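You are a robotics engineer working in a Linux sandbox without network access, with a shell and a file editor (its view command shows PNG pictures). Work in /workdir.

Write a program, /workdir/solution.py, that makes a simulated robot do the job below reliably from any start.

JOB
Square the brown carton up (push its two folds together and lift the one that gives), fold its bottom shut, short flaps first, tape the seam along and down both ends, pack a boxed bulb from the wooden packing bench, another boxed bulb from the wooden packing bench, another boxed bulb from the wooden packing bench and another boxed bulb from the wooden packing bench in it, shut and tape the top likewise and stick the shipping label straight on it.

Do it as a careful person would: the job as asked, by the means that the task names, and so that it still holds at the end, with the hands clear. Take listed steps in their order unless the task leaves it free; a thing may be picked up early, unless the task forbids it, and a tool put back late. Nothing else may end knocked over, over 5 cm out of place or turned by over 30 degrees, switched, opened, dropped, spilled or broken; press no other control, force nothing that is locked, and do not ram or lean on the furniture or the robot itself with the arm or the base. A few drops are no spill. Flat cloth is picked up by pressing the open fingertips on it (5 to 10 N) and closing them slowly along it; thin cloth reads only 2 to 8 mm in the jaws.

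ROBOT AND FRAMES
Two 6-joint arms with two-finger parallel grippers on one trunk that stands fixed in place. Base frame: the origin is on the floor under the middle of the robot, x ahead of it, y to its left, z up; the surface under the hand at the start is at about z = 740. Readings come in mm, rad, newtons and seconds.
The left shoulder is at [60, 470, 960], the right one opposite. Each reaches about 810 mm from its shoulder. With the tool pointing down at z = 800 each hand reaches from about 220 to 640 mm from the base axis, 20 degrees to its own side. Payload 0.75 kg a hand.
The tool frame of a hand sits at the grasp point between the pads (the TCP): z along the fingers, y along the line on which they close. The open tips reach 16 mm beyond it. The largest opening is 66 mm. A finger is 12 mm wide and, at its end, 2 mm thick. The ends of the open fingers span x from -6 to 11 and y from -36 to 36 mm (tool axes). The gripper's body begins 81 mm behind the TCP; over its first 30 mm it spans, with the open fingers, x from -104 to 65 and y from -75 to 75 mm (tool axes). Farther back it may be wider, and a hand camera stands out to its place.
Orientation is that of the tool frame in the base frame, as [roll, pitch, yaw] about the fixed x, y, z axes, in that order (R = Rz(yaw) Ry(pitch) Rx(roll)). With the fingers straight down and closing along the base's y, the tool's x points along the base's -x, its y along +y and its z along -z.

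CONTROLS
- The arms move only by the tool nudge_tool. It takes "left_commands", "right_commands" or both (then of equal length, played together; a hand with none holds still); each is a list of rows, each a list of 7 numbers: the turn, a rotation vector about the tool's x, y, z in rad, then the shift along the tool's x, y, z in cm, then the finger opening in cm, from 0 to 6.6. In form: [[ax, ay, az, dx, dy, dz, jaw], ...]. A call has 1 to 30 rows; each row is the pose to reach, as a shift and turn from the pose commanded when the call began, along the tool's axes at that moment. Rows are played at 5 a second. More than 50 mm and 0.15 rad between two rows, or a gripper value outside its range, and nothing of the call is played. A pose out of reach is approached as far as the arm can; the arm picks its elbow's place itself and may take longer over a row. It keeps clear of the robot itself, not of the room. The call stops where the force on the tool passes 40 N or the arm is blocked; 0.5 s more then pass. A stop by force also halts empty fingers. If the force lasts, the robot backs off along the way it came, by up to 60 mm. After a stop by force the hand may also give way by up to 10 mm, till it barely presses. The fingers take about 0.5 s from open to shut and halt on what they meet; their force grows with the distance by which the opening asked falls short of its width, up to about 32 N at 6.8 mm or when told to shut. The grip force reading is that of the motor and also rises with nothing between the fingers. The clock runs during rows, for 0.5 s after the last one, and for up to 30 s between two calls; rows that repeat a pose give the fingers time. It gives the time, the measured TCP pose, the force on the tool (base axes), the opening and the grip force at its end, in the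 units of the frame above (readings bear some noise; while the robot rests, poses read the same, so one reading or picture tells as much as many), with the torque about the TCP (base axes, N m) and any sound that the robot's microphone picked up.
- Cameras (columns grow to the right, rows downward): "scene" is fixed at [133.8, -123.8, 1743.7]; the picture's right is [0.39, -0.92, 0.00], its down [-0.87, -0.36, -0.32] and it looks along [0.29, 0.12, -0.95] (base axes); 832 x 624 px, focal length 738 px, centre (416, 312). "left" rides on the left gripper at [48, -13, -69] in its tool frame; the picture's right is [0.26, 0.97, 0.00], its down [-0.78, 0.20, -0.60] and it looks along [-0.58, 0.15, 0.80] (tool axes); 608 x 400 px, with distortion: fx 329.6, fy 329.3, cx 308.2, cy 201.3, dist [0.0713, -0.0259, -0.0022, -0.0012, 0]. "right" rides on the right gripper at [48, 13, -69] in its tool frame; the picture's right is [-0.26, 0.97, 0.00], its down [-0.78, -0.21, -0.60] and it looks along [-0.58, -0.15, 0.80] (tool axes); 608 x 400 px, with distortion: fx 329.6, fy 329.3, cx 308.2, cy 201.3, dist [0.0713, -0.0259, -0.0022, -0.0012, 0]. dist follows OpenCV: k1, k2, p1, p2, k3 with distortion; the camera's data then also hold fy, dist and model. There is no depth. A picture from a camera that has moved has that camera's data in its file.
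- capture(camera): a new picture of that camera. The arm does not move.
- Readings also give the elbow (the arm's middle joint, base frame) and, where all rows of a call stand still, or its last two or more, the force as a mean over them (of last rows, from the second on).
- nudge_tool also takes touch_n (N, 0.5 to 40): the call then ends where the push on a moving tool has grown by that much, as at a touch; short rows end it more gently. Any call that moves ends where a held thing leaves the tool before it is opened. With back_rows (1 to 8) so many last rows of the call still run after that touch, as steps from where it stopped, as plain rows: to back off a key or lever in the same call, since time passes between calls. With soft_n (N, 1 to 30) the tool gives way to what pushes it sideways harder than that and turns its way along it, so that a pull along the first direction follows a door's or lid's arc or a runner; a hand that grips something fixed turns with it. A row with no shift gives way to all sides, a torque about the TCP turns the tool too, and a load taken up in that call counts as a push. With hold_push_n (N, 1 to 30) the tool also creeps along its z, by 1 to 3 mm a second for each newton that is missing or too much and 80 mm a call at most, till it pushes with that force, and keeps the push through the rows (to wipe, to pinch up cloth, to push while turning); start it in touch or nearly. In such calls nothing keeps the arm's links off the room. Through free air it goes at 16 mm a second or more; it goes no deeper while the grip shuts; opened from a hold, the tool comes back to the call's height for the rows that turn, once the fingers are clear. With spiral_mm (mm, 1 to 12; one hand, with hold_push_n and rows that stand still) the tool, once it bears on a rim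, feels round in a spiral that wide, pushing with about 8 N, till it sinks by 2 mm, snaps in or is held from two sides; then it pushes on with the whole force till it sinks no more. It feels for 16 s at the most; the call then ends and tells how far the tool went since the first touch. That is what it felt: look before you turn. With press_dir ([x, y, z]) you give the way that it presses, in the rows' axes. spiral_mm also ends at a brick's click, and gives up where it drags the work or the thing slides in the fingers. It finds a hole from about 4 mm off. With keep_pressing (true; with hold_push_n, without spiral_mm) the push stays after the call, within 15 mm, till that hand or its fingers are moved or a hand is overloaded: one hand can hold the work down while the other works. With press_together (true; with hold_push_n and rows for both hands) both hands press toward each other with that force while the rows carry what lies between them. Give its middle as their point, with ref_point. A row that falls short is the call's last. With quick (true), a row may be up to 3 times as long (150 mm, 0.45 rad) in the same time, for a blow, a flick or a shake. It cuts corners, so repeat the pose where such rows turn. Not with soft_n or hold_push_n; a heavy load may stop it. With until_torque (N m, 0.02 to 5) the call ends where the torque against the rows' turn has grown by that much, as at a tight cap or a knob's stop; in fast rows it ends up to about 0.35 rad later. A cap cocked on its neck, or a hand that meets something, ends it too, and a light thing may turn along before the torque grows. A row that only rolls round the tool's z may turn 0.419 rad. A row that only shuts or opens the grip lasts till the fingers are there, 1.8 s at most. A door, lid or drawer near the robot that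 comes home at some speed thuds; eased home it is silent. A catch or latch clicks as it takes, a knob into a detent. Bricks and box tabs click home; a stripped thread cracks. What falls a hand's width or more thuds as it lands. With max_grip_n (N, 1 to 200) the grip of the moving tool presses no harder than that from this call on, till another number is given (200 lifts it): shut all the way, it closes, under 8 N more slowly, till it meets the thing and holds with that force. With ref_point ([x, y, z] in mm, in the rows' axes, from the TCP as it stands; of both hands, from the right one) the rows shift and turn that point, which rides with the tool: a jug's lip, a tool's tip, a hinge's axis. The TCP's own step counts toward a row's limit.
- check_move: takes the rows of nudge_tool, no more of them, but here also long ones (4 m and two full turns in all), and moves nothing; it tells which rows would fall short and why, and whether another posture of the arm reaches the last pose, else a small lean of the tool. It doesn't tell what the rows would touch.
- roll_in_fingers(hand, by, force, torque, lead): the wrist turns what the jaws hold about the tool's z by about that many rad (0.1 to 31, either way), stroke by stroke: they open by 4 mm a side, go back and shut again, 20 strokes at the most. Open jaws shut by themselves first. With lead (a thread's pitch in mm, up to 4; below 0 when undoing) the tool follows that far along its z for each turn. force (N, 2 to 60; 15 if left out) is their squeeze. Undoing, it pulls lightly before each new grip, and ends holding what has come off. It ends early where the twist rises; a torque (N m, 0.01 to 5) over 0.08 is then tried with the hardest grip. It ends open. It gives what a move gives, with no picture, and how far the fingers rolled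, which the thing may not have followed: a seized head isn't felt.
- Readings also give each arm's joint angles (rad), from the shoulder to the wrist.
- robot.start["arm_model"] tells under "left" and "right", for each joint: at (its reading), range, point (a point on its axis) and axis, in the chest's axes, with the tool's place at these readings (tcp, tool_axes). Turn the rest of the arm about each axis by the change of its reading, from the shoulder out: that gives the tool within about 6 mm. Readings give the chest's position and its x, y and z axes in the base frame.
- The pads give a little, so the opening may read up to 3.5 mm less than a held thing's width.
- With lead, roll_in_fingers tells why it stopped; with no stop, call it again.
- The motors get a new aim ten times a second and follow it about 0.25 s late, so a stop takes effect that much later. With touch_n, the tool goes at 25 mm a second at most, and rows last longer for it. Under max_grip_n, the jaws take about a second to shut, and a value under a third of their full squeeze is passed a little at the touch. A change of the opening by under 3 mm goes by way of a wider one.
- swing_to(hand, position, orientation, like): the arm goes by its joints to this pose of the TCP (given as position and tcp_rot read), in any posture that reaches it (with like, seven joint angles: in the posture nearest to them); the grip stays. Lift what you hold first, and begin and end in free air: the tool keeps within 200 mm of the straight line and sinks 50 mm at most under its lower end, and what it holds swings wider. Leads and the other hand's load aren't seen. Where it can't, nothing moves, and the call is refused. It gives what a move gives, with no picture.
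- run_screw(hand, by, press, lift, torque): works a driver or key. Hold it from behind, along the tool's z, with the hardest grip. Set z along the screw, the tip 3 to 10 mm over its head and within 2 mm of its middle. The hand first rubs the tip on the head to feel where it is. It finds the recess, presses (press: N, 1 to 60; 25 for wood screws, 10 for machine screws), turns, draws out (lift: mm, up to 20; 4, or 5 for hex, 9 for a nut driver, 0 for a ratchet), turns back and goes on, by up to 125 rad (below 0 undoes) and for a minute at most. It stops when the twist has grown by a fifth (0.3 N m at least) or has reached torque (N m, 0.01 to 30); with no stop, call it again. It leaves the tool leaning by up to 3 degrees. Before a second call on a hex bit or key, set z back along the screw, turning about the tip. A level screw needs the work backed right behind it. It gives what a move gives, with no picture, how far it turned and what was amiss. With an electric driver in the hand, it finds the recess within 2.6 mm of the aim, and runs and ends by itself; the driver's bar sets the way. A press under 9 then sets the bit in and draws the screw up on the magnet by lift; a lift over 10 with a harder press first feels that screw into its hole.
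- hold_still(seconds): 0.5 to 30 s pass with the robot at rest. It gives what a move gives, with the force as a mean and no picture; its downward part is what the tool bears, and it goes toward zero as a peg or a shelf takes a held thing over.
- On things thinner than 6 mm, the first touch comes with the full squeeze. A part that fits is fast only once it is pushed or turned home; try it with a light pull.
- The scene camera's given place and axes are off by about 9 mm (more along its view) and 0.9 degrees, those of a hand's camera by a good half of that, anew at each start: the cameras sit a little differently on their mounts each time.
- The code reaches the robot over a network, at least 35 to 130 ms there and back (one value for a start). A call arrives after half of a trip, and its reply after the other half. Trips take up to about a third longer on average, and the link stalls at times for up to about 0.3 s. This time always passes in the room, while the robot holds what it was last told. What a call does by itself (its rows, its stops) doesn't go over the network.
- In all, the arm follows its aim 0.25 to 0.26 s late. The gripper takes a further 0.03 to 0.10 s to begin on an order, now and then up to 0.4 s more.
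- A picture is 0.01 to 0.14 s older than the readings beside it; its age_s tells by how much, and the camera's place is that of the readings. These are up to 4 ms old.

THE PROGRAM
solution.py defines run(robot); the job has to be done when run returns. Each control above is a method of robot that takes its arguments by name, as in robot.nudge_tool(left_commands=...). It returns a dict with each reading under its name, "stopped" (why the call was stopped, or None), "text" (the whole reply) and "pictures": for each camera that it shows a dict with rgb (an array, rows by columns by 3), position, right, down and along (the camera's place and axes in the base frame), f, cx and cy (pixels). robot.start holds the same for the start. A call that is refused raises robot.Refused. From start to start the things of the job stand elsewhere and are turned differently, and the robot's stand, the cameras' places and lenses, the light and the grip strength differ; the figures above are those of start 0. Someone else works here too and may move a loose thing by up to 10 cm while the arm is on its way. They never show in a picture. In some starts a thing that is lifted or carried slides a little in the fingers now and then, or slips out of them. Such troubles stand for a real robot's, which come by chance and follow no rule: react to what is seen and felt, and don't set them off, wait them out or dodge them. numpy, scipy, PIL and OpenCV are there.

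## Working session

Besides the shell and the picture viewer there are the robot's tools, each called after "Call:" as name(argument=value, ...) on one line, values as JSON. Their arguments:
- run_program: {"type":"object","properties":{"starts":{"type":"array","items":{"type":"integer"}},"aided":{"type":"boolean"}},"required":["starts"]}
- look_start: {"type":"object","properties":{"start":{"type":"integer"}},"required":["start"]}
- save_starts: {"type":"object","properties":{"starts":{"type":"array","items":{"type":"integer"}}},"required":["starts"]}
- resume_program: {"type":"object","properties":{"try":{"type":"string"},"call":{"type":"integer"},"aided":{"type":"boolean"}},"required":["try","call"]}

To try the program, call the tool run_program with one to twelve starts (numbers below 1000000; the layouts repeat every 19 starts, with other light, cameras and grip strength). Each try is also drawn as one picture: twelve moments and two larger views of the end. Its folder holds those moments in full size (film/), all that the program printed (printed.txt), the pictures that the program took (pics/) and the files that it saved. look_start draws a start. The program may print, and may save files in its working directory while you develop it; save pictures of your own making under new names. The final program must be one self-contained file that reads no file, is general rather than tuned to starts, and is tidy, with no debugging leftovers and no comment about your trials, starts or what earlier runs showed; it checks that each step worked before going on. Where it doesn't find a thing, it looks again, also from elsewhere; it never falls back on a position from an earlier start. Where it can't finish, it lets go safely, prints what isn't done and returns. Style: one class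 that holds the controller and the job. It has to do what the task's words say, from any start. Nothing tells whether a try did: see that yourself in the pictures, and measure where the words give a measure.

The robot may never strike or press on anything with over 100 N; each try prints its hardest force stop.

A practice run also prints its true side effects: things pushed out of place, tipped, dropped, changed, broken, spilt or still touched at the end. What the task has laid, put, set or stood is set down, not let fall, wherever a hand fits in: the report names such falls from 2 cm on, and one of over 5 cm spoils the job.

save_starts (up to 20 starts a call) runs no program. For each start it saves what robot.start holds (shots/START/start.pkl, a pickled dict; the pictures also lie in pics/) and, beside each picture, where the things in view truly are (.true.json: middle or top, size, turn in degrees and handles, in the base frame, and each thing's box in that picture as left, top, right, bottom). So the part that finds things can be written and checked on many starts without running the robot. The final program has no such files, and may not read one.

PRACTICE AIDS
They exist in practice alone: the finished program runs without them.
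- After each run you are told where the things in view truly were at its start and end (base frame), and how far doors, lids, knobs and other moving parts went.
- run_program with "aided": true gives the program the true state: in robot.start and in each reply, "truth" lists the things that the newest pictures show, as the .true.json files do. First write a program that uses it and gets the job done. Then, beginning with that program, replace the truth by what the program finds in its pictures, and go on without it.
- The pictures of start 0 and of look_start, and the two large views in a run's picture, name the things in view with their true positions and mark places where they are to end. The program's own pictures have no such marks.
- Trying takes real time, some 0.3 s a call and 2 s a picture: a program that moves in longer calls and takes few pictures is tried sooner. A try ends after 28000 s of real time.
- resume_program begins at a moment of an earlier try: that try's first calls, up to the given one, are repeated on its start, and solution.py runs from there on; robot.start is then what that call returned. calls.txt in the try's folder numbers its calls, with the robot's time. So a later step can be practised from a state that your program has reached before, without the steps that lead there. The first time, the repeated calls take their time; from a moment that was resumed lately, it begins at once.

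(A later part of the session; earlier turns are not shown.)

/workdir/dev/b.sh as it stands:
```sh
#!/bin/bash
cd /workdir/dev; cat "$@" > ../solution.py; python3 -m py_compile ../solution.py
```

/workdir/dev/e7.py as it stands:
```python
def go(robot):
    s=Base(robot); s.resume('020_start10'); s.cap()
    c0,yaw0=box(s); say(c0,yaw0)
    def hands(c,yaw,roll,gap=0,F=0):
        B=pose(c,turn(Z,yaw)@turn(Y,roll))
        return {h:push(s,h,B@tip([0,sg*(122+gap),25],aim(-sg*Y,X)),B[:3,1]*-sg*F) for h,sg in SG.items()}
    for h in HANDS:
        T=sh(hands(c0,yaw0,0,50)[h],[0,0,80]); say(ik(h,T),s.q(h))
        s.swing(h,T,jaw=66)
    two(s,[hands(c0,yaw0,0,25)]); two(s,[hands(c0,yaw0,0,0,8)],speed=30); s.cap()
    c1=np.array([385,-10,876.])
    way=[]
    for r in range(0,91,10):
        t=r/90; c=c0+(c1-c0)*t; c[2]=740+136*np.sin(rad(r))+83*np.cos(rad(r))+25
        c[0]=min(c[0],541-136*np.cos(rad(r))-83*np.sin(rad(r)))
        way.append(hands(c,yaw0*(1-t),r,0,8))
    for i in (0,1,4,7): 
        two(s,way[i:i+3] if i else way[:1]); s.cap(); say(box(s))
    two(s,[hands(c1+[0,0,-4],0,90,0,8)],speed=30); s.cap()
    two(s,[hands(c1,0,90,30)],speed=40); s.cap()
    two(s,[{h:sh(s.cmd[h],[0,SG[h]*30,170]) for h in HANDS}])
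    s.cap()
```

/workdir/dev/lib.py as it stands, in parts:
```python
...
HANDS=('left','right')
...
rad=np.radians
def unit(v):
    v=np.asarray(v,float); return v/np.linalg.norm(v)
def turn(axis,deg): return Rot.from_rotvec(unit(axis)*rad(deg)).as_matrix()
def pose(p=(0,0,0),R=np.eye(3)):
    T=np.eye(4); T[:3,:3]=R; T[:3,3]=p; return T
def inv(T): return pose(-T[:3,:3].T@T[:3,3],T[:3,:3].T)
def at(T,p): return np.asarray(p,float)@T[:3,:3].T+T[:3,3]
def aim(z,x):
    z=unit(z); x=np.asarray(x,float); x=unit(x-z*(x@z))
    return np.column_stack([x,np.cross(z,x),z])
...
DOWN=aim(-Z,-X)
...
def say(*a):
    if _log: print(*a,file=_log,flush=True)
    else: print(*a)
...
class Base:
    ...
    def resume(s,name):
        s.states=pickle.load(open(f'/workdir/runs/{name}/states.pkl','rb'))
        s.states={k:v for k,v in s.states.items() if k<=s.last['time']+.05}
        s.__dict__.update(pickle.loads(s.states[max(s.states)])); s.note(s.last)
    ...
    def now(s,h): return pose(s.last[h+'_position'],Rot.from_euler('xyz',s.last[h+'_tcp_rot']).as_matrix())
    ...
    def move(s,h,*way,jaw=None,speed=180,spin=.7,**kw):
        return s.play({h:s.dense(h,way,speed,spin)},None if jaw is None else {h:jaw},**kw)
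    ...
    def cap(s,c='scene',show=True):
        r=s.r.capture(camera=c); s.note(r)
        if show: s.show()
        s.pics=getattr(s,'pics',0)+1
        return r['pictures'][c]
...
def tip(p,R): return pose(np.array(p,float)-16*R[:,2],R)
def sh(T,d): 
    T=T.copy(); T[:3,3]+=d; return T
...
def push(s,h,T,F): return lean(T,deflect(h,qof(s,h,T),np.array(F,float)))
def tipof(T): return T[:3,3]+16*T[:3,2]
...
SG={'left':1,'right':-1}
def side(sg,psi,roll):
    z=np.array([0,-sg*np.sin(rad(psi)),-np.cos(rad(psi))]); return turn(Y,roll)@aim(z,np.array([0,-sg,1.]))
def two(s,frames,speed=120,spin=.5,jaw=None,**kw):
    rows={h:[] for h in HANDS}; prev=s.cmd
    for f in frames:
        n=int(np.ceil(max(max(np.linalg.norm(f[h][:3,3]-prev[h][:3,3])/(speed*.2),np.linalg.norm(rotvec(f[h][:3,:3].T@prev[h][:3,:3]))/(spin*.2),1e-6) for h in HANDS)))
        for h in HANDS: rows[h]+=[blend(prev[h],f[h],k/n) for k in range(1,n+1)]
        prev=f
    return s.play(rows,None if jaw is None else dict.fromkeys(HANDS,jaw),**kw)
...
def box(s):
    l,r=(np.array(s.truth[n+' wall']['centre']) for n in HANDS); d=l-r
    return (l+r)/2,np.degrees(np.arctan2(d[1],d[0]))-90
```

```bash
cd /workdir; cat $(ls -d runs/* | tail -1)/log.txt | cut -c1-200
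```

```text
   T: carton[406, 0, 742] y-91 t0 fbf=1 gun[424, -448, 769] y5 t0 label[575, 215, 815] y-90 t0 lbf=0 ltf=1 lw=86 rbf=0 rtf=0
[405.5  -6.  823.5] -1.173929544392621
[array([0.25, 0.55, 2.04, 1.76, 1.45, 2.11]), array([ 0.25,  0.55,  2.04, -1.38, -1.45, -1.03])] [ 0.28  0.33  2.16  1.11  0.79 -0.6 ]
t135.9 l p[403 182 926] e[-6 0 -2] F[-2 0 0] j65.6
   T: bbf=0 btf=-1
[array([0.22, 0.52, 2.12, 1.78, 1.45, 2.06]), array([ 0.22,  0.52,  2.12, -1.36, -1.45, -1.08])] [ 0.67  0.04  2.02 -0.36  0.97  0.88]
t141.8 r p[400 -192 933] e[-1 2 5] F[0 1 2] j65.6
t143.4 l p[404 160 846] e[-5 3 -2] F[-1 0 2] j65.6
t143.4 r p[402 -168 852] e[-0 1 4] F[-1 -0 2] j65.6
t145.7 l p[404 136 848] e[8 19 -1] F[-4 14 4] j65.6
t145.7 r p[405 -146 853] e[14 -16 3] F[-3 -14 4] j65.6
   T: carton[413, -6, 742] y-90 t0 lw=88
t146.9 l p[405 137 862] e[10 20 -12] F[2 9 -4] j65.3
t146.9 r p[407 -146 866] e[17 -16 -8] F[2 -9 -5] j65.3
   T: carton[411, -6, 754] y-90 t2
(array([414.,  -9., 836.]), np.float64(-0.46962701968963927))
t148.9 l p[394 134 917] e[11 18 -11] F[1 10 -3] j65.3
t148.9 r p[399 -149 922] e[18 -17 -6] F[3 -9 -3] j65.6
   T: carton[349, -7, 819] y-91 t31 lw=84
(array([390.5, -11.5, 889. ]), np.float64(-0.7073193685442618))
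t150.9 l p[407 132 932] e[0 0 0] F[-0 10 0] j65.6
t150.9 r p[412 -152 934] e[0 0 0] F[-1 -10 -1] j66.0
   T: carton[343, -10, 841] y-90 t45
   >> left hand out of reach, approached as far as the arm can: row 6 (row 6: joint 6 at its end (1 is at the shoulder); short by 4.0 mm and 0.122 rad)
   >> right hand out of reach, approached as far as the arm can: row 6 (row 6: joint 6 at its end (1 is at the shoulder); short by 3.0 mm and 0.087 rad)
```

```bash
cd /workdir/dev; sed -i 's/aim(-sg\*Y,X)/aim(-sg*Y,-X)/' e7.py; cat >> e7.py <<'E'
    say('== short flaps')
    c,yaw=box(s); say(c,yaw); B=pose(c+[0,0,52],turn(Z,yaw))
    def fl(h,a,r=None):
        sg=SG[h]; tilt=np.interp(a,[0,70,120],[35,25,10]); r=np.interp(a,[60,110],[66,52])
        P=[15,sg*(120-r*np.sin(rad(a))+4*np.cos(rad(a))),r*np.cos(rad(a))+3*np.sin(rad(a))]
        return B@tip(P,turn(Y,-15)@turn(X,-sg*tilt)@DOWN)
    two(s,[{h:sh(fl(h,-25),[0,SG[h]*20,30]) for h in HANDS}]); two(s,[{h:fl(h,-25) for h in HANDS}],jaw=0)
    for rng in (range(-10,41,10),range(50,111,10)):
        two(s,[{h:fl(h,a) for h in HANDS} for a in rng],speed=50)
    robot.hold_still(seconds=25)
    two(s,[{h:fl(h,a) for h in HANDS} for a in (90,70,50,30)],speed=50)
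    two(s,[{h:sh(s.cmd[h],[-30,SG[h]*100,60]) for h in HANDS}])
    s.cap()
    say('== long flaps')
    c,yaw=box(s); say(c,yaw); B=pose(c+[0,0,56],turn(Z,yaw))
    def lf(h,a):
        sg=SG[h]; r=np.interp(a,[40,90],[66,58])
        P=[-sg*(80-r*np.sin(rad(a))+5*np.cos(rad(a))),sg*14,r*np.cos(rad(a))+3*np.sin(rad(a))]
        return B@tip(P,side(sg,45,-15))
    two(s,[{h:sh(lf(h,-25),[0,0,60]) for h in HANDS},{h:lf(h,-25) for h in HANDS}])
    for rng in ((-10,0,10),(20,30),(40,50),(60,70,80),(90,100)):
        two(s,[{h:lf(h,a) for h in HANDS} for a in rng],speed=40); s.cap()
E
./b.sh lib.py e7.py
```

```text
(no output)
```

Call:
resume_program(try="020_start10", call=66, aided=true)

```text
start 10: the program ran to its end; ended at 166 s after 24 calls; force stops 1, the hardest at 45 N; side effects: bulb carton back is still touched; picture: runs/027_start10/film.png
truly, at the start (base frame, mm): brown carton middle [390.0, -40.0, 742.0], turned -90.0 degrees; boxed bulb middle [467.0, 173.0, 764.0], turned 148.0 degrees; brown carton inside top [340.0, -40.0, 823.0], turned -90.0 degrees; boxed bulb middle [309.0, 265.0, 764.0], turned -4.0 degrees; boxed bulb middle [435.0, 264.0, 764.0], turned 5.0 degrees; boxed bulb middle [303.0, 170.0, 764.0], turned 3.0 degrees; shipping label middle [575.0, 215.0, 815.0], turned -90.0 degrees; brown carton left bottom flap middle [298.0, 0.0, 748.0], turned to 0.0 degrees (shut 90.0, open 0.0); brown carton front bottom flap middle [294.0, -40.0, 742.0], turned to 0.0 degrees (shut 90.0, open 0.0); label feeder middle [601.0, 215.0, 777.0], turned -90.0 degrees; brown carton left wall middle [390.0, 0.0, 748.0], turned to 2.0 degrees (shut 90.0, open 0.0); brown carton back bottom flap middle [294.0, -200.0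, 751.0], turned to 0.0 degrees (shut 90.0, open 0.0); brown carton back wall middle [390.0, -200.0, 751.0], turned to 178.0 degrees (shut 90.0, open 0.0); brown carton left top flap middle [482.0, 0.0, 748.0], turned to 0.0 degrees (shut 90.0, open 0.0); brown carton front top flap middle [486.0, -40.0, 742.0], turned to 0.0 degrees (shut 90.0, open 0.0); brown carton back top flap middle [486.0, -200.0, 751.0], turned to 0.0 degrees (shut 90.0, open 0.0)
truly, at the end (base frame, mm): brown carton middle [314.0, -16.0, 742.0], turned -88.0 degrees; boxed bulb middle [275.0, 376.0, 764.0], turned 88.0 degrees; boxed bulb middle [420.0, 376.0, 764.0], turned 89.0 degrees; boxed bulb middle [491.0, 377.0, 764.0], turned -94.0 degrees; boxed bulb middle [348.0, 374.0, 764.0], turned 89.0 degrees; shipping label middle [575.0, 215.0, 815.0], turned -90.0 degrees; brown carton back wall middle [315.0, -58.0, 900.0], turned to 105.2 degrees (shut 90.0, open 0.0); brown carton back top flap middle [412.0, -55.0, 901.0], turned to -1.0 degrees (shut 90.0, open 0.0); brown carton left wall middle [311.0, 84.0, 821.0], turned to 74.8 degrees (shut 90.0, open 0.0); brown carton back bottom flap middle [219.0, -61.0, 900.0], turned to 0.2 degrees (shut 90.0, open 0.0); brown carton left top flap middle [404.0, 87.0, 821.0], turned to 0.6 degrees (shut 90.0, open 0.0); brown carton left bottom flap middle [219.0, 82.0, 821.0], turned to 0.1 degrees (shut 90.0, open 0.0); brown carton right bottom flap middle [226.0, -162.0, 820.0], turned to -0.1 degrees (shut 90.0, open 0.0); brown carton front bottom flap middle [218.0, -19.0, 743.0], turned to 1.1 degrees (shut 90.0, open 0.0); carton leaflet middle [643.0, -90.0, 873.0], turned -90.0 degrees; label feeder middle [601.0, 215.0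, 777.0], turned -90.0 degrees
truly, parts that move: brown carton left bottom flap turns from 90 (shut) to 0 (open) degrees: 0 at the start, 0 to 0.1 on the way, 0.1 at the end; brown carton front bottom flap turns from 90 (shut) to 0 (open) degrees: 0 at the start, 0 to 1.3 on the way, 1.1 at the end; brown carton left wall turns from 90 (shut) to 0 (open) degrees: 2 at the start, 2 to 94.6 on the way, 74.8 at the end; brown carton back bottom flap turns from 90 (shut) to 0 (open) degrees: 0 at the start, 0 to 0.2 on the way, 0.2 at the end; brown carton back wall turns from 90 (shut) to 0 (open) degrees: 178 at the start, 85.5 to 178 on the way, 105.2 at the end; brown carton left top flap turns from 90 (shut) to 0 (open) degrees: 0 at the start, 0 to 1.1 on the way, 0.6 at the end; brown carton front top flap turns from 90 (shut) to 0 (open) degrees: 0 at the start, 0 to 7.6 on the way, 1.1 at the end; brown carton back top flap turns from 90 (shut) to 0 (open) degrees: 0 at the start, -1.3 to 0 on the way, -1 at the end
ABORT
```

```bash
cd /workdir; cat $(ls -d runs/* | tail -1)/log.txt | cut -c1-200 | tail -n +9
```

```text
t138.2 r p[402 -169 852] e[-1 0 4] F[-2 -1 2] j65.6
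t140.4 l p[403 136 848] e[8 19 -2] F[-4 14 4] j65.6
t140.4 r p[405 -146 854] e[14 -16 4] F[-3 -14 4] j65.3
   T: carton[414, -6, 742] y-90 t0 lw=88
t141.6 l p[404 136 861] e[10 19 -13] F[2 9 -4] j65.3
t141.6 r p[406 -146 866] e[16 -16 -8] F[4 -9 -4] j65.3
   T: carton[412, -6, 754] y-90 t2
   T: carton[411, -6, 755] y-90 t2
(array([414. ,  -8. , 836.5]), np.float64(-0.46962701968963927))
t143.6 l p[395 134 917] e[11 18 -11] F[1 11 -2] j65.3
t143.6 r p[400 -149 922] e[19 -17 -5] F[2 -9 -3] j65.3
   T: carton[350, -7, 819] y-91 t31 lw=84
   T: carton[349, -7, 819] y-91 t31
(array([391. , -11.5, 889. ]), np.float64(-0.9430552324709964))
t145.6 l p[410 131 934] e[9 17 -3] F[-3 13 3] j65.3
t145.6 r p[417 -152 937] e[17 -20 -1] F[-1 -11 -1] j66.0
   T: carton[346, -11, 845] y-90 t47
(array([406. , -15.5, 901.5]), np.float64(-0.47155955407615124))
t147.6 l p[414 132 909] e[17 19 7] F[-2 12 8] j65.6
t147.6 r p[415 -151 912] e[17 -17 10] F[-2 -12 8] j65.6
   T: carton[344, -14, 841] y-94 t52 lw=92
(array([408.5, -14.5, 892. ]), np.float64(-4.001826580109807))
t149.5 l p[415 134 878] e[18 21 5] F[-2 12 8] j65.6
t149.5 r p[414 -148 885] e[16 -15 12] F[-3 -9 8] j66.0
   T: carton[346, -12, 837] y-95 t49 ftf=8 lw=94
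   T: lw=95
t151.5 l p[407 158 868] e[-3 0 -8] F[1 -0 -2] j65.6
t151.5 r p[410 -175 876] e[0 3 0] F[0 2 -0] j65.6
   T: carton[314, -17, 742] y-88 t0 ftf=1 lw=85
t153.9 l p[405 189 1035] e[-5 1 -11] F[-0 -0 -3] j65.6
t153.9 r p[407 -209 1037] e[-3 -1 -9] F[-0 0 -2] j65.6
== short flaps
[313.5 -23.  823.5] 1.6432806544927843
t158.9 l p[317 159 970] e[-3 1 -7] F[3 -2 0] j65.6
t158.9 r p[329 -203 976] e[-1 0 -1] F[3 2 -0] j65.6
t159.9 l p[318 142 947] e[-2 4 0] F[1 0 2] j0.0
t159.9 r p[329 -185 953] e[-1 -1 7] F[1 1 2] j0.0
t163.1 l p[318 71 938] e[-4 5 -4] F[-1 3 -0] j0.0
t163.1 r p[326 -115 944] e[-2 -4 3] F[-1 -2 -0] j0.0
t166.1 l p[319 32 922] e[0 0 0] F[2 -4 2] j0.0
t166.1 r p[334 -91 922] e[0 0 0] F[1 2 1] j0.0
   T: carton[314, -16, 742] y-88 t0 lw=75
   STOP stopped in row 12 (right hand): the force on the tool passed its limit at 45 N (
```

```bash
cd /workdir/dev; cat >> lib.py <<'E'
def boxT(s):
    t=s.truth; l,r=(np.array(t[n+' wall']['centre']) for n in HANDS)
    a=np.array(t['left wall']['axis']); y=unit(l-r); x=-unit(a); y=unit(y-x*(x@y))
    return pose((l+r)/2,np.column_stack([x,y,np.cross(x,y)]))
E
python3 - <<'E'
s=open('e7.py').read()
a=s.index("    for i in (0,1,4,7)"); b=s.index("    two(s,[hands(c1+[0,0,-4]")
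s=s[:a]+"""    for w in way:
        two(s,[w]); s.cap(); I=inv(boxT(s)); say('      in box',[at(I,tipof(s.now(h))).round(0) for h in HANDS],[round(float(np.degrees(np.arcsin((I@s.now(h))[2,0])))) for h in HANDS])
    assert s.truth['brown carton']['tilt']>75
"""+s[b:]
s=s.replace("83*np.cos(rad(r))+25","83*np.cos(rad(r))+50")
open('e7.py','w').write(s)
E
./b.sh lib.py e7.py
```

```text
(no output)
```

Call:
resume_program(try="020_start10", call=66, aided=true)

```text
start 10: the program ran to its end; ended at 216 s after 48 calls; force stops 0; side effects: bulb carton back bottom is still touched; bulb carton front bottom is still touched; picture: runs/028_start10/film.png
truly, at the start (base frame, mm): brown carton middle [390.0, -40.0, 742.0], turned -90.0 degrees; boxed bulb middle [467.0, 173.0, 764.0], turned 148.0 degrees; brown carton inside top [340.0, -40.0, 823.0], turned -90.0 degrees; boxed bulb middle [309.0, 265.0, 764.0], turned -4.0 degrees; boxed bulb middle [435.0, 264.0, 764.0], turned 5.0 degrees; boxed bulb middle [303.0, 170.0, 764.0], turned 3.0 degrees; shipping label middle [575.0, 215.0, 815.0], turned -90.0 degrees; brown carton left bottom flap middle [298.0, 0.0, 748.0], turned to 0.0 degrees (shut 90.0, open 0.0); brown carton front bottom flap middle [294.0, -40.0, 742.0], turned to 0.0 degrees (shut 90.0, open 0.0); label feeder middle [601.0, 215.0, 777.0], turned -90.0 degrees; brown carton left wall middle [390.0, 0.0, 748.0], turned to 2.0 degrees (shut 90.0, open 0.0); brown carton back bottom flap middle [294.0, -200.0, 751.0], turned to 0.0 degrees (shut 90.0, open 0.0); brown carton back wall middle [390.0, -200.0, 751.0], turned to 178.0 degrees (shut 90.0, open 0.0); brown carton left top flap middle [482.0,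 0.0, 748.0], turned to 0.0 degrees (shut 90.0, open 0.0); brown carton front top flap middle [486.0, -40.0, 742.0], turned to 0.0 degrees (shut 90.0, open 0.0); brown carton back top flap middle [486.0, -200.0, 751.0], turned to 0.0 degrees (shut 90.0, open 0.0)
truly, at the end (base frame, mm): brown carton middle [306.0, -19.0, 876.0], turned -108.0 degrees; boxed bulb middle [275.0, 376.0, 764.0], turned 88.0 degrees; brown carton inside top [384.0, -44.0, 926.0], turned -108.0 degrees; boxed bulb middle [420.0, 376.0, 764.0], turned 89.0 degrees; boxed bulb middle [491.0, 377.0, 764.0], turned -94.0 degrees; boxed bulb middle [348.0, 374.0, 764.0], turned 89.0 degrees; shipping label middle [575.0, 215.0, 815.0], turned -90.0 degrees; brown carton front bottom flap middle [309.0, -20.0, 973.0], turned to 3.6 degrees (shut 90.0, open 0.0); brown carton back bottom flap middle [459.0, -67.0, 973.0], turned to 4.8 degrees (shut 90.0, open 0.0); brown carton right bottom flap middle [357.0, -125.0, 947.0], turned to 62.1 degrees (shut 90.0, open 0.0); brown carton left bottom flap middle [411.0, 36.0, 942.0], turned to 70.8 degrees (shut 90.0, open 0.0); brown carton back wall middle [463.0, -68.0, 876.0], turned to 89.3 degrees (shut 90.0, open 0.0); brown carton right wall middle [347.0, -159.0, 876.0], turned to 90.7 degrees (shut 90.0, open 0.0); brown carton left wall middle [422.0, 72.0, 876.0], turned to 90.7 degrees (shut 90.0, open 0.0); brown carton front top flap middle [305.0, -19.0, 780.0], turned to -1.6 degrees (shut 90.0, open 0.0); brown carton back top flap middle [462.0, -67.0, 780.0], turned to 1.4 degrees (shut 90.0, open 0.0)
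truly, parts that move: brown carton left bottom flap turns from 90 (shut) to 0 (open) degrees: 0 at the start, 0 to 117.8 on the way, 70.8 at the end; brown carton front bottom flap turns from 90 (shut) to 0 (open) degrees: 0 at the start, -1.5 to 4.6 on the way, 3.6 at the end; brown carton left wall turns from 90 (shut) to 0 (open) degrees: 2 at the start, 2 to 90.7 on the way, 90.7 at the end; brown carton back bottom flap turns from 90 (shut) to 0 (open) degrees: 0 at the start, -0.7 to 6.4 on the way, 4.8 at the end; brown carton back wall turns from 90 (shut) to 0 (open) degrees: 178 at the start, 89.3 to 178 on the way, 89.3 at the end; brown carton left top flap turns from 90 (shut) to 0 (open) degrees: 0 at the start, 0 to 1.1 on the way, 1 at the end; brown carton front top flap turns from 90 (shut) to 0 (open) degrees: 0 at the start, -1.6 to 2.1 on the way, -1.6 at the end; brown carton back top flap turns from 90 (shut) to 0 (open) degrees: 0 at the start, -1.3 to 1.4 on the way, 1.4 at the end
ABORT
```

```bash
cd /workdir; cat $(ls -d runs/* | tail -1)/log.txt | cut -c1-200 | tail -n +13
```

```text
t141.8 l p[406 136 887] e[11 19 -12] F[2 10 -4] j65.3
t141.8 r p[407 -146 892] e[16 -16 -7] F[4 -10 -4] j65.6
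   T: carton[413, -6, 780] y-91 t1
   T: carton[412, -7, 780] y-91 t1
      in box [array([-11., 129.,  26.]), array([  -7., -122.,   30.])] [-1, 0]
t143.2 l p[397 134 910] e[10 17 -11] F[2 9 -3] j65.3
t143.2 r p[400 -149 915] e[18 -17 -6] F[2 -8 -3] j65.6
   T: carton[387, -7, 803] y-91 t11 lw=86
   T: carton[386, -7, 803] y-91 t11
      in box [array([-13., 129.,  28.]), array([  -5., -123.,   28.])] [0, 0]
t144.6 l p[394 134 928] e[11 17 -11] F[2 8 -3] j65.3
t144.6 r p[398 -149 934] e[18 -17 -5] F[3 -8 -3] j65.6
   T: carton[365, -8, 824] y-91 t21 lw=85
      in box [array([-14., 128.,  30.]), array([  -5., -123.,   28.])] [0, 0]
t145.8 l p[395 134 940] e[11 17 -12] F[1 10 -4] j65.3
t145.8 r p[398 -150 947] e[17 -18 -6] F[3 -10 -3] j65.6
   T: carton[348, -8, 843] y-91 t32 lw=84
   T: carton[347, -8, 843] y-91 t32
      in box [array([-18., 128.,  31.]), array([  -3., -123.,   27.])] [-1, -1]
t147.0 l p[397 134 947] e[9 18 -14] F[-1 12 -2] j65.3
t147.0 r p[402 -151 953] e[16 -19 -8] F[1 -11 -4] j65.6
   T: carton[333, -10, 860] y-91 t42
      in box [array([-20., 128.,  33.]), array([  -3., -124.,   26.])] [-1, -1]
t148.4 l p[405 131 954] e[8 17 -11] F[-3 13 -2] j64.9
t148.4 r p[412 -153 960] e[17 -21 -4] F[-1 -11 -2] j65.6
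   T: carton[329, -11, 878] y-90 t52 lw=82
   T: carton[329, -11, 879] y-90 t52
      in box [array([-23., 128.,  33.]), array([  -0., -124.,   25.])] [-1, -1]
t149.8 l p[410 132 957] e[9 18 -6] F[-3 12 -1] j65.3
t149.8 r p[418 -154 965] e[18 -21 2] F[-2 -12 0] j65.6
   T: carton[323, -11, 895] y-89 t61
   T: carton[324, -11, 895] y-89 t61
      in box [array([-26., 127.,  33.]), array([   1., -125.,   25.])] [-1, -1]
t151.0 l p[412 132 953] e[12 18 -2] F[-1 12 1] j65.3
t151.0 r p[417 -154 958] e[18 -21 3] F[-1 -12 0] j65.6
   T: carton[315, -12, 905] y-89 t71 lw=83
      in box [array([-29., 128.,  33.]), array([   2., -124.,   26.])] [0, -1]
t152.2 l p[412 132 941] e[13 18 -2] F[-1 11 1] j65.3
t152.2 r p[416 -154 948] e[17 -21 4] F[-0 -10 1] j66.0
   T: carton[308, -13, 911] y-89 t80 lw=84
   T: carton[307, -13, 911] y-89 t80
      in box [array([-31., 128.,  32.]), array([   2., -123.,   27.])] [-1, -1]
t153.4 l p[412 132 925] e[15 19 -2] F[1 10 0] j65.3
t153.4 r p[416 -153 930] e[18 -20 3] F[1 -10 1] j66.0
   T: carton[304, -13, 911] y-88 t90 lw=86
   T: carton[303, -13, 912] y-88 t90
      in box [array([-32., 128.,  31.]), array([   3., -122.,   27.])] [-1, -1]
t156.1 l p[410 129 878] e[13 16 5] F[-1 9 6] j65.6
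t156.1 r p[416 -153 877] e[18 -20 4] F[-1 -12 4] j65.6
   T: carton[302, -12, 878] y-87 t90 lw=84
t158.1 l p[407 157 867] e[-3 -1 -9] F[2 -1 -2] j65.6
t158.1 r p[410 -176 874] e[-0 2 -2] F[2 0 -2] j65.6
   T: carton[295, -12, 876] y-87 t90 lw=86
t160.4 l p[405 187 1035] e[-5 -1 -11] F[0 -0 -2] j65.6
t160.4 r p[407 -209 1039] e[-3 -1 -7] F[1 0 -2] j65.6
== short flaps
[376.5 -14.5 876. ] 2.591866705235006
t165.6 l p[378 167 1020] e[-3 0 -10] F[2 -1 -1] j65.6
t165.6 r p[396 -197 1024] e[1 -2 -5] F[3 2 1] j65.6
t167.1 l p[378 148 999] e[-3 2 -0] F[-1 0 1] j0.0
t167.1 r p[395 -177 1003] e[-1 -2 4] F[0 0 1] j0.0
t170.2 l p[388 86 990] e[4 12 -3] F[-2 7 2] j0.0
t170.2 r p[397 -114 997] e[5 -12 3] F[-1 -6 2] j0.0
   T: carton[300, -17, 876] y-87 t90 fbf=0 lbf=36 rbf=32
t173.2 l p[383 62 928] e[-1 3 -0] F[-1 1 4] j0.0
t173.2 r p[388 -85 936] e[-3 3 8] F[0 0 2] j0.0
   T: bbf=-1 carton[296, -20, 876] y-87 t90 fbf=-2 lbf=117 lw=88 rbf=102
t201.9 l p[380 84 986] e[-4 -1 -14] F[2 -3 0] j0.0
t201.9 r p[391 -112 993] e[-1 0 -7] F[2 2 0] j0.0
   T: carton[297, -19, 876] y-87 t90 fbf=-1 lbf=71 rbf=62
t203.9 l p[352 184 1052] e[-1 -1 -8] F[3 -2 0] j0.0
t203.9 r p[362 -213 1057] e[-0 -0 -3] F[3 2 0] j0.0
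   T: ftf=2
== long flaps
[379.  -18.5 876. ] 2.827124578161275
t208.7 l p[259 3 1000] e[-4 2 -1] F[-0 1 2] j0.0
t208.7 r p[491 -42 1009] e[1 -3 7] F[1 1 1] j0.0
   T: btf=0
t210.7 l p[287 4 1003] e[-14 1 -6] F[-5 5 0] j0.0
t210.7 r p[465 -53 1000] e[14 -12 -8] F[8 0 1] j0.0
   T: bbf=6 carton[292, -16, 876] y-96 t90 fbf=4 ftf=1 lw=90
t212.3 l p[297 -2 1002] e[-26 -6 0] F[-12 9 7] j0.0
t212.3 r p[463 -71 1002] e[35 -29 0] F[14 -3 4] j0.0
   T: carton[297, -17, 876] y-102 t90
t213.9 l p[300 -9 993] e[-41 -14 6] F[-17 12 13] j0.0
t213.9 r p[462 -81 1004] e[50 -38 17] F[20 -5 11] j0.0
   T: carton[300, -18, 876] y-106 t90 fbf=5 ftf=0
t216.2 l p[302 -18 978] e[0 0 0] F[-1 1 1] j0.0
t216.2 r p[468 -88 1006] e[0 0 0] F[-1 0 0] j0.0
   T: bbf=5 btf=1 carton[306, -19, 876] y-108 t90 fbf=4 ftf=-2 lw=91
   STOP stopped in row 6 (right hand): the arm was blocked (hand on something outside); 
```

```bash
cd /workdir/dev; grep -n "160\.[0-9] s" ../runs/028_start10/calls.txt; cat e3.py; cat > e8.py <<'E'
def go(robot):
    s=Base(robot); s.resume('028_start10')
    say('== short flaps')
    c,yaw=box(s); say(c,yaw); B=pose(c+[0,0,52],turn(Z,yaw))
    def fl(h,a,r=None):
        sg=SG[h]; tilt=np.interp(a,[0,70,120],[35,25,12]); r=np.interp(a,[60,110],[66,56])
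        P=[10,sg*(120-r*np.sin(rad(a))+4*np.cos(rad(a)))+(7 if sg>0 else 0),r*np.cos(rad(a))+3*np.sin(rad(a))]
        return B@tip(P,turn(Y,-15)@turn(X,-sg*tilt)@DOWN)
    two(s,[{h:sh(fl(h,-25),[0,SG[h]*20,30]) for h in HANDS}]); two(s,[{h:fl(h,-25) for h in HANDS}],jaw=0)
    for rng in (range(-10,41,10),range(50,111,10),(120,130),(140,),(150,)):
        two(s,[{h:fl(h,a) for h in HANDS} for a in rng],speed=50)
    s.cap()
    two(s,[{h:fl(h,a) for h in HANDS} for a in (120,90,70)],speed=50)
    two(s,[{h:sh(s.cmd[h],[-20,SG[h]*40,80]) for h in HANDS}])
    s.cap()
    say('== long flaps')
    c,yaw=box(s); say(c,yaw); B=pose(c+[0,0,56],turn(Z,yaw))
    def lf(h,a):
        sg=SG[h]; r=np.interp(a,[40,90],[66,58])
        P=[-sg*(80-r*np.sin(rad(a))+5*np.cos(rad(a))),sg*10+(7 if sg>0 else 0),r*np.cos(rad(a))+3*np.sin(rad(a))]
        return B@tip(P,side(sg,45,-15))
    two(s,[{h:sh(lf(h,-25),[0,0,60]) for h in HANDS},{h:lf(h,-25) for h in HANDS}])
    for rng in ((-10,0,10),(20,30,40,50),(60,70,80),(90,100),(110,)):
        two(s,[{h:lf(h,a) for h in HANDS} for a in rng],speed=40)
    s.cap()
    two(s,[{h:lf(h,a) for h in HANDS} for a in (90,60,30)],speed=60)
    two(s,[{h:sh(s.cmd[h],[0,SG[h]*140,50]) for h in HANDS}]); s.cap()
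    c,yaw=box(s); say(c,yaw); B=pose(c+[0,0,60],turn(Z,yaw))
    s.move('left',B@tip([0,70,80],side(1,45,0)),jaw=66)
    s.move('left',B@tip([0,70,-12],side(1,45,0)),speed=50)
    s.cap()
E
./b.sh lib.py e8.py
```

```text
97:97 160.4 s nudge_tool
98:98 160.6 s capture
def gunR(d,phi):
    d=unit(d); u=-(d*np.cos(rad(phi))+Z*np.sin(rad(phi))); w=np.cross(Z,d)
    return np.column_stack([u,np.cross(w,u),w])
def held(beta): return pose([-200,34,0],turn(Y,-beta)@DOWN)
def run(robot):
    s=Base(robot); s.resume('013_start10')
    H=held(63)
    W=lambda y,z,phi,x=400: pose([x,y,z],gunR(Y,phi))@H
    s.swing('right',W(-290,830,80),spin=.5)
    s.cap('right'); s.cap(); print(s.truth['red tape gun'])
    RL=aim([0.5,-0.3,-1],[-1,0.6,0])
    s.move('left',tip([320,-40,800],RL)); s.move('left',tip([320,-40,748],RL),speed=40)
    s.move('right',W(-290,790,80),speed=60)
    s.move('right',W(-290,730,80),speed=20,touch_n=4)
    print(s.truth['red tape gun'])
    z=(s.now('right')@inv(H))[2,3]; print(z); s.z=z
    s.move('right',W(-290,z-6,80),speed=20)
    s.move('right',W(-240,z-6,80),speed=50)
    s.cap('right')
    s.move('right',W(-150,z-6,80),speed=50)
    s.cap('right'); s.cap(); print(s.truth['red tape gun'])
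    s.move('right',W(-130,z+30,80),speed=30)
    s.cap('right'); s.cap()
```

Call:
resume_program(try="028_start10", call=98, aided=true)

```text
start 10: the program ran to its end; ended at 194 s after 17 calls; force stops 1, the hardest at 40 N; side effects: bulb carton front bottom is still touched; bulb carton back bottom is still touched; picture: runs/029_start10/film.png
truly, at the start (base frame, mm): brown carton middle [390.0, -40.0, 742.0], turned -90.0 degrees; boxed bulb middle [467.0, 173.0, 764.0], turned 148.0 degrees; brown carton inside top [340.0, -40.0, 823.0], turned -90.0 degrees; boxed bulb middle [309.0, 265.0, 764.0], turned -4.0 degrees; boxed bulb middle [435.0, 264.0, 764.0], turned 5.0 degrees; boxed bulb middle [303.0, 170.0, 764.0], turned 3.0 degrees; shipping label middle [575.0, 215.0, 815.0], turned -90.0 degrees; brown carton left bottom flap middle [298.0, 0.0, 748.0], turned to 0.0 degrees (shut 90.0, open 0.0); brown carton front bottom flap middle [294.0, -40.0, 742.0], turned to 0.0 degrees (shut 90.0, open 0.0); label feeder middle [601.0, 215.0, 777.0], turned -90.0 degrees; brown carton left wall middle [390.0, 0.0, 748.0], turned to 2.0 degrees (shut 90.0, open 0.0); brown carton back bottom flap middle [294.0, -200.0, 751.0], turned to 0.0 degrees (shut 90.0, open 0.0); brown carton back wall middle [390.0, -200.0, 751.0], turned to 178.0 degrees (shut 90.0, open 0.0); brown carton left top flap middle [482.0, 0.0, 748.0], turned to 0.0 degrees (shut 90.0, open 0.0); brown carton front top flap middle [486.0, -40.0, 742.0], turned to 0.0 degrees (shut 90.0, open 0.0); brown carton back top flap middle [486.0, -200.0, 751.0], turned to 0.0 degrees (shut 90.0, open 0.0)
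truly, at the end (base frame, mm): brown carton middle [305.0, -12.0, 876.0], turned -107.0 degrees; boxed bulb middle [275.0, 376.0, 764.0], turned 88.0 degrees; brown carton inside top [383.0, -36.0, 926.0], turned -107.0 degrees; boxed bulb middle [420.0, 376.0, 764.0], turned 89.0 degrees; boxed bulb middle [491.0, 377.0, 764.0], turned -94.0 degrees; boxed bulb middle [348.0, 374.0, 764.0], turned 89.0 degrees; shipping label middle [575.0, 215.0, 815.0], turned -90.0 degrees; brown carton front bottom flap middle [310.0, -14.0, 972.0], turned to 7.3 degrees (shut 90.0, open 0.0); brown carton back bottom flap middle [456.0, -55.0, 972.0], turned to 9.5 degrees (shut 90.0, open 0.0); brown carton right bottom flap middle [359.0, -114.0, 938.0], turned to 75.6 degrees (shut 90.0, open 0.0); brown carton back wall middle [462.0, -57.0, 876.0], turned to 89.4 degrees (shut 90.0, open 0.0); brown carton left bottom flap middle [408.0, 44.0, 936.0], turned to 78.8 degrees (shut 90.0, open 0.0); brown carton right wall middle [349.0, -151.0, 876.0], turned to 90.6 degrees (shut 90.0, open 0.0); brown carton left wall middle [419.0, 82.0, 876.0], turned to 90.6 degrees (shut 90.0, open 0.0); brown carton front top flap middle [303.0, -12.0, 780.0], turned to -2.7 degrees (shut 90.0, open 0.0); brown carton back top flap middle [460.0, -57.0, 780.0], turned to 3.4 degrees (shut 90.0, open 0.0)
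truly, parts that move: brown carton left bottom flap turns from 90 (shut) to 0 (open) degrees: 0 at the start, 0 to 144 on the way, 78.8 at the end; brown carton front bottom flap turns from 90 (shut) to 0 (open) degrees: 0 at the start, -2.5 to 8.7 on the way, 7.3 at the end; brown carton left wall turns from 90 (shut) to 0 (open) degrees: 2 at the start, 2 to 91.1 on the way, 90.6 at the end; brown carton back bottom flap turns from 90 (shut) to 0 (open) degrees: 0 at the start, -0.8 to 12.5 on the way, 9.5 at the end; brown carton back wall turns from 90 (shut) to 0 (open) degrees: 178 at the start, 88.9 to 178 on the way, 89.4 at the end; brown carton left top flap turns from 90 (shut) to 0 (open) degrees: 0 at the start, 0 to 1.1 on the way, 1 at the end; brown carton front top flap turns from 90 (shut) to 0 (open) degrees: 0 at the start, -2.8 to 2.1 on the way, -2.7 at the end; brown carton back top flap turns from 90 (shut) to 0 (open) degrees: 0 at the start, -1.3 to 3.5 on the way, 3.4 at the end
ABORT
```

```bash
cd /workdir; cat $(ls -d runs/* | tail -1)/log.txt | cut -c1-200; sed -n '/^def run/,$p' runs/013_start10/solution.py
```

```text
== short flaps
[376.5 -14.5 876. ] 2.591866705235006
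t165.7 l p[373 174 1020] e[-3 1 -9] F[2 -2 -1] j65.6
t165.7 r p[391 -197 1026] e[1 -3 -4] F[4 2 -0] j65.6
   T: bbf=0 carton[295, -12, 876] y-87 t90 fbf=1 label[575, 215, 815] y-90 t0 lbf=0 ltf=1 lw=86 rbf=0 rtf=0
t166.7 l p[372 155 999] e[-3 2 0] F[-1 1 2] j0.0
t166.7 r p[389 -177 1004] e[-1 -2 5] F[-0 0 2] j0.0
t169.8 l p[383 92 991] e[4 11 -3] F[-2 6 2] j0.0
t169.8 r p[391 -113 997] e[5 -10 3] F[-2 -5 2] j0.0
   T: carton[299, -13, 876] y-87 t90 lbf=33 rbf=31
t173.0 l p[379 67 927] e[0 4 0] F[-1 4 5] j0.0
t173.0 r p[384 -83 935] e[-1 2 8] F[0 1 4] j0.0
   T: bbf=-1 carton[296, -16, 876] y-88 t90 fbf=-2 lbf=119 lw=88 rbf=103
t174.1 l p[378 70 914] e[-1 -1 5] F[2 -3 4] j0.0
t174.1 r p[384 -87 919] e[-2 5 10] F[0 2 3] j0.0
   T: carton[295, -16, 876] y-88 t90 lbf=132 rbf=120
t174.9 l p[377 75 904] e[-2 -2 2] F[2 -4 6] j0.0
t174.9 r p[382 -92 910] e[-4 6 7] F[1 3 4] j0.0
   T: carton[294, -16, 876] y-88 t90 lbf=144 lw=87 rbf=131
t175.8 l p[375 75 904] e[-3 -10 8] F[6 -11 10] j0.0
t175.8 r p[383 -98 902] e[-4 8 6] F[0 4 6] j0.0
   T: carton[293, -16, 876] y-87 t90 lbf=143 rbf=140
t178.4 l p[375 62 952] e[-5 1 -15] F[3 -4 -0] j0.0
t178.4 r p[385 -82 959] e[-1 0 -7] F[2 1 -0] j0.0
   T: carton[292, -13, 876] y-87 t90 lbf=89 lw=88 rbf=78
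t179.9 l p[355 101 1032] e[-4 0 -15] F[2 -2 -1] j0.0
t179.9 r p[364 -126 1037] e[-2 -3 -10] F[1 0 -1] j0.0
   T: lbf=83 rbf=74
   T: lbf=80
== long flaps
[374.5 -12.5 876. ] 3.062287085400058
t185.0 l p[254 11 998] e[-4 2 -4] F[0 0 0] j0.0
t185.0 r p[484 -30 1007] e[-1 -2 6] F[0 0 1] j0.0
   T: btf=0 ftf=2 lbf=79
t187.1 l p[284 12 1002] e[-13 1 -6] F[-5 4 0] j0.0
t187.1 r p[459 -41 1000] e[13 -11 -9] F[6 1 1] j0.0
   T: bbf=7 carton[287, -8, 876] y-97 t90 fbf=5 ftf=1 lw=91
t189.3 l p[297 -0 988] e[-40 -14 1] F[-15 9 9] j0.0
t189.3 r p[451 -63 1001] e[45 -31 15] F[18 -2 11] j0.0
   T: bbf=12 carton[294, -9, 876] y-104 t90 fbf=8 ftf=2 lw=90 rbf=75
t191.2 l p[297 -9 973] e[-51 -24 16] F[-21 11 17] j0.0
t191.2 r p[455 -69 998] e[60 -36 42] F[23 -4 24] j0.0
   T: carton[298, -10, 876] y-106 t90 fbf=9 ftf=1
t192.7 l p[300 -11 965] e[-48 -26 29] F[-20 14 25] j0.0
t192.7 r p[460 -69 998] e[65 -37 63] F[21 -10 32] j0.0
   T: btf=3 carton[302, -11, 876] y-106 t90 ftf=-2 rbf=76
t194.1 l p[302 -12 964] e[0 0 0] F[-2 2 3] j0.0
t194.1 r p[469 -74 994] e[0 0 0] F[1 -1 1] j0.0
   T: bbf=10 btf=4 carton[305, -12, 876] y-107 t90 fbf=7 ftf=-3 lw=91
   STOP stopped in row 2 (left hand): the force on the tool passed its limit at 40 N (th
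def run(robot):
    s=Base(robot)
    s.both([tip([300,60,900],DOWN)],[pose([330,-470,950],DOWN)],jaw={'left':60,'right':50})
    s.cap('right')
    G=gun_frame(s.truth['red tape gun'])
    H=pose([-200,34,0],DOWN)
    s.G0=G; s.H=H
    s.move('right',G@H@pose([0,0,-70]))
    s.move('right',G@H,speed=60)
    s.grip('right',0)
    s.move('right',sh(G@H,[0,0,80]),speed=60)
    s.cap('right'); s.cap()
    def W(y,z,phi,x=400):
        u=-np.array([0,np.cos(rad(phi)),np.sin(rad(phi))]); w=-X
        return pose([x,y,z],np.column_stack([u,np.cross(w,u),w]))@H
    s.move('right',sh(G@H,[0,0,280]))
    print(ik('right',W(-280,850,70)))
    s.swing('right',W(-280,850,70),spin=.5)
    s.cap('right'); s.cap()
    s.move('left',tip([300,0,800],DOWN)); s.move('left',tip([300,0,748],DOWN),speed=40)
    s.move('right',W(-280,790,70),speed=60)
    s.move('right',W(-280,730,70),speed=20,touch_n=5)
    s.cap('right'); s.cap()
```

```bash
cd /workdir/dev; cat > e9.py <<'E'
def go(robot):
    s=Base(robot); s.resume('028_start10')
    c,yaw=box(s); say(c,yaw); B=pose(c+[0,0,52],turn(Z,yaw))
    def fl(h,a,r=None):
        sg=SG[h]; tilt=np.interp(a,[0,70,120],[35,25,12]); r=np.interp(a,[60,110],[66,56])
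        P=[10,sg*(120-r*np.sin(rad(a))+4*np.cos(rad(a)))+(7 if sg>0 else 0),r*np.cos(rad(a))+3*np.sin(rad(a))+(7 if sg>0 else -3)]
        return B@tip(P,turn(Y,-15)@turn(X,-sg*tilt)@DOWN)
    two(s,[{h:sh(fl(h,-25),[0,SG[h]*20,30]) for h in HANDS}]); two(s,[{h:fl(h,-25) for h in HANDS}],jaw=0)
    two(s,[{h:fl(h,a) for h in HANDS} for a in range(-10,51,10)],speed=50)
    for n in (0,1,1,2,4,8):
        say('HOLD',n*30)
        two(s,[{h:fl(h,a) for h in HANDS} for a in range(60,121,20)],speed=80)
        for k in range(n): robot.hold_still(seconds=30)
        two(s,[{h:fl(h,a) for h in HANDS} for a in (90,60,40)],speed=80)
        robot.hold_still(seconds=5); s.cap()
E
./b.sh lib.py e9.py
```

```text
(no output)
```

Call:
resume_program(try="028_start10", call=98, aided=true)

```text
start 10: the program ran to its end; ended at 721 s after 43 calls; force stops 0; side effects: none; picture: runs/030_start10/film.png
truly, at the start (base frame, mm): brown carton middle [390.0, -40.0, 742.0], turned -90.0 degrees; boxed bulb middle [467.0, 173.0, 764.0], turned 148.0 degrees; brown carton inside top [340.0, -40.0, 823.0], turned -90.0 degrees; boxed bulb middle [309.0, 265.0, 764.0], turned -4.0 degrees; boxed bulb middle [435.0, 264.0, 764.0], turned 5.0 degrees; boxed bulb middle [303.0, 170.0, 764.0], turned 3.0 degrees; shipping label middle [575.0, 215.0, 815.0], turned -90.0 degrees; brown carton left bottom flap middle [298.0, 0.0, 748.0], turned to 0.0 degrees (shut 90.0, open 0.0); brown carton front bottom flap middle [294.0, -40.0, 742.0], turned to 0.0 degrees (shut 90.0, open 0.0); label feeder middle [601.0, 215.0, 777.0], turned -90.0 degrees; brown carton left wall middle [390.0, 0.0, 748.0], turned to 2.0 degrees (shut 90.0, open 0.0); brown carton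 back bottom flap middle [294.0, -200.0, 751.0], turned to 0.0 degrees (shut 90.0, open 0.0); brown carton back wall middle [390.0, -200.0, 751.0], turned to 178.0 degrees (shut 90.0, open 0.0); brown carton left top flap middle [482.0, 0.0, 748.0], turned to 0.0 degrees (shut 90.0, open 0.0); brown carton front top flap middle [486.0, -40.0, 742.0], turned to 0.0 degrees (shut 90.0, open 0.0); brown carton back top flap middle [486.0, -200.0, 751.0], turned to 0.0 degrees (shut 90.0, open 0.0)
truly, at the end (base frame, mm): brown carton middle [294.0, -15.0, 876.0], turned -87.0 degrees; boxed bulb middle [275.0, 376.0, 764.0], turned 88.0 degrees; brown carton inside top [376.0, -11.0, 926.0], turned -87.0 degrees; boxed bulb middle [420.0, 376.0, 764.0], turned 89.0 degrees; boxed bulb middle [491.0, 377.0, 764.0], turned -94.0 degrees; shipping label middle [575.0, 215.0, 815.0], turned -90.0 degrees; brown carton left bottom flap middle [370.0, 69.0, 940.0], turned to 73.4 degrees (shut 90.0, open 0.0); brown carton right bottom flap middle [382.0, -97.0, 940.0], turned to 73.5 degrees (shut 90.0, open 0.0); brown carton left wall middle [370.0, 108.0, 876.0], turned to 87.6 degrees (shut 90.0, open 0.0); brown carton right wall middle [383.0, -136.0, 876.0], turned to 87.6 degrees (shut 90.0, open 0.0); brown carton back bottom flap middle [458.0, -13.0, 973.0], turned to -0.9 degrees (shut 90.0, open 0.0); brown carton front bottom flap middle [293.0, -15.0, 973.0], turned to -1.5 degrees (shut 90.0, open 0.0); brown carton back wall middle [458.0, -13.0, 876.0], turned to 92.4 degrees (shut 90.0, open 0.0); brown carton left top flap middle [370.0, 107.0, 784.0], turned to 0.6 degrees (shut 90.0, open 0.0); brown carton back top flap middle [457.0, -13.0, 780.0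], turned to 0.8 degrees (shut 90.0, open 0.0); brown carton front top flap middle [295.0, -15.0, 780.0], turned to 0.9 degrees (shut 90.0, open 0.0)
truly, parts that move: brown carton left bottom flap turns from 90 (shut) to 0 (open) degrees: 0 at the start, 0 to 121.8 on the way, 73.4 at the end; brown carton front bottom flap turns from 90 (shut) to 0 (open) degrees: 0 at the start, -3.6 to 1.2 on the way, -1.5 at the end; brown carton left wall turns from 90 (shut) to 0 (open) degrees: 2 at the start, 2 to 87.8 on the way, 87.6 at the end; brown carton back bottom flap turns from 90 (shut) to 0 (open) degrees: 0 at the start, -1.5 to 0 on the way, -0.9 at the end; brown carton back wall turns from 90 (shut) to 0 (open) degrees: 178 at the start, 92.2 to 178 on the way, 92.4 at the end; brown carton left top flap turns from 90 (shut) to 0 (open) degrees: 0 at the start, 0 to 1.1 on the way, 0.6 at the end; brown carton front top flap turns from 90 (shut) to 0 (open) degrees: 0 at the start, 0 to 0.9 on the way, 0.9 at the end; brown carton back top flap turns from 90 (shut) to 0 (open) degrees: 0 at the start, 0 to 0.9 on the way, 0.8 at the end
```

```bash
cd /workdir; cat $(ls -d runs/* | tail -1)/log.txt | cut -c1-200 | grep -v " r p"
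```

```text
[376.5 -14.5 876. ] 2.591866705235006
t165.4 l p[372 173 1028] e[-3 -0 -9] F[3 -2 -0] j65.6
   T: bbf=0 carton[295, -12, 876] y-87 t90 fbf=1 label[575, 215, 815] y-90 t0 lbf=0 ltf=1 lw=86 rbf=0 rtf=0
t166.5 l p[373 155 1006] e[-3 2 -0] F[-1 1 1] j0.0
t170.1 l p[381 80 990] e[2 8 -3] F[-2 6 2] j0.0
   T: bbf=-1 carton[298, -11, 876] y-87 t90 fbf=-1 lbf=44 rbf=41
HOLD 0
t172.1 l p[374 65 925] e[-5 -1 -0] F[-1 -0 2] j0.0
   T: bbf=-2 carton[291, -13, 876] y-88 t90 fbf=-2 lbf=118 lw=88 rbf=119
t174.3 l p[375 80 987] e[-4 -1 -14] F[2 -4 -0] j0.0
   T: carton[294, -13, 876] y-87 t90 lbf=60 lw=87 rbf=61
   T: btf=1
HOLD 30
t182.4 l p[374 66 926] e[-4 0 1] F[1 -1 2] j0.0
   T: btf=0 carton[293, -14, 876] y-87 t90 fbf=-4 lbf=118 lw=88 rbf=120
t215.2 l p[374 81 987] e[-4 0 -14] F[2 -2 -1] j0.0
   T: bbf=-1 fbf=-2 lbf=72 rbf=73
HOLD 30
t223.2 l p[375 66 926] e[-4 1 1] F[-1 1 3] j0.0
   T: lbf=118 rbf=120
t255.9 l p[374 81 988] e[-4 0 -13] F[3 -3 -0] j0.0
   T: carton[293, -15, 876] y-87 t90 fbf=-1 lbf=72 rbf=73
HOLD 60
t264.0 l p[374 67 925] e[-5 1 0] F[-2 2 3] j0.0
   T: btf=1 fbf=-3 lbf=119 rbf=120
t327.3 l p[376 81 988] e[-3 -0 -13] F[2 -4 -1] j0.0
   T: fbf=-2 lbf=73 rbf=73
HOLD 120
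t335.4 l p[375 66 925] e[-4 0 0] F[-1 -0 2] j0.0
   T: lbf=119 rbf=121
t460.1 l p[375 81 988] e[-4 0 -13] F[2 -3 -0] j0.0
   T: lbf=73 rbf=74
HOLD 240
t468.1 l p[375 66 925] e[-4 1 0] F[-2 1 3] j0.0
   T: carton[294, -15, 876] y-87 t90 lbf=119 rbf=120
t715.3 l p[374 82 988] e[-4 1 -13] F[2 -4 -0] j0.0
   T: lbf=73 rbf=74
```

```bash
cd /workdir/dev; cat >> lib.py <<'E'
BIAS={'left':np.array([0,7,7.]),'right':np.array([0,0,-1.])}
def shut(s,B,e,first):
    # e: side of the long flap (-1 near, +1 far); B: frame at the rim's middle
    def f(h,y,z,rho,psi=35,x=35,F=0):
        sg=SG[h]; zt=np.array([0,-sg*np.cos(rad(psi)),-np.sin(rad(psi))]); R0=aim(zt,Z)
        R=turn(zt,e*sg*rho)@R0; out=turn(zt,e*sg*rho)@(e*X)
        return push(s,h,sh(B@tip(np.array([e*x,sg*y,z])+33*out,R),BIAS[h]),[0,0,-F])
    both=lambda *a,**k:{h:f(h,*a,**k) for h in HANDS}
    if first:
        arc=lambda a,r=58:both(120-r*np.sin(rad(a))+4*np.cos(rad(a)),r*np.cos(rad(a))+5*np.sin(rad(a)),0,F=3*(a>80))
        two(s,[both(175,80,0),both(145,55,0)],jaw=66)
        two(s,[arc(a,np.interp(a,[30,100],[62,42])) for a in range(0,101,10)],speed=60)
    else:
        two(s,[both(150,70,0),both(80,30,0),both(80,-2,0,F=3)],jaw=66,speed=80)
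    s.cap()
    for rs in ((15,30,45),(60,75),(85,95)):
        two(s,[both(82,0,r,F=4) for r in rs]); s.cap()
    two(s,[both(135,0,95,F=1)],speed=50); s.cap()
    two(s,[both(135,-50,95,F=4)],speed=50); s.cap()
    two(s,[both(150,40,95),both(160,70,0)]); s.cap()
E
cat > e8.py <<'E'
def go(robot):
    s=Base(robot); s.resume('028_start10')
    for e in (-1,1):
        c,yaw=box(s); say('==',e,c,yaw); B=pose(c+[0,0,52],turn(Z,yaw))
        shut(s,B,e,e<0)
    c,yaw=box(s); say(c,yaw); B=pose(c+[0,0,60],turn(Z,yaw))
    s.move('left',B@tip([0,77,87],side(1,45,0)),jaw=66)
    s.move('left',B@tip([0,77,-5],side(1,45,0)),speed=50)
    s.cap()
E
./b.sh lib.py e8.py
```

```text
(no output)
```

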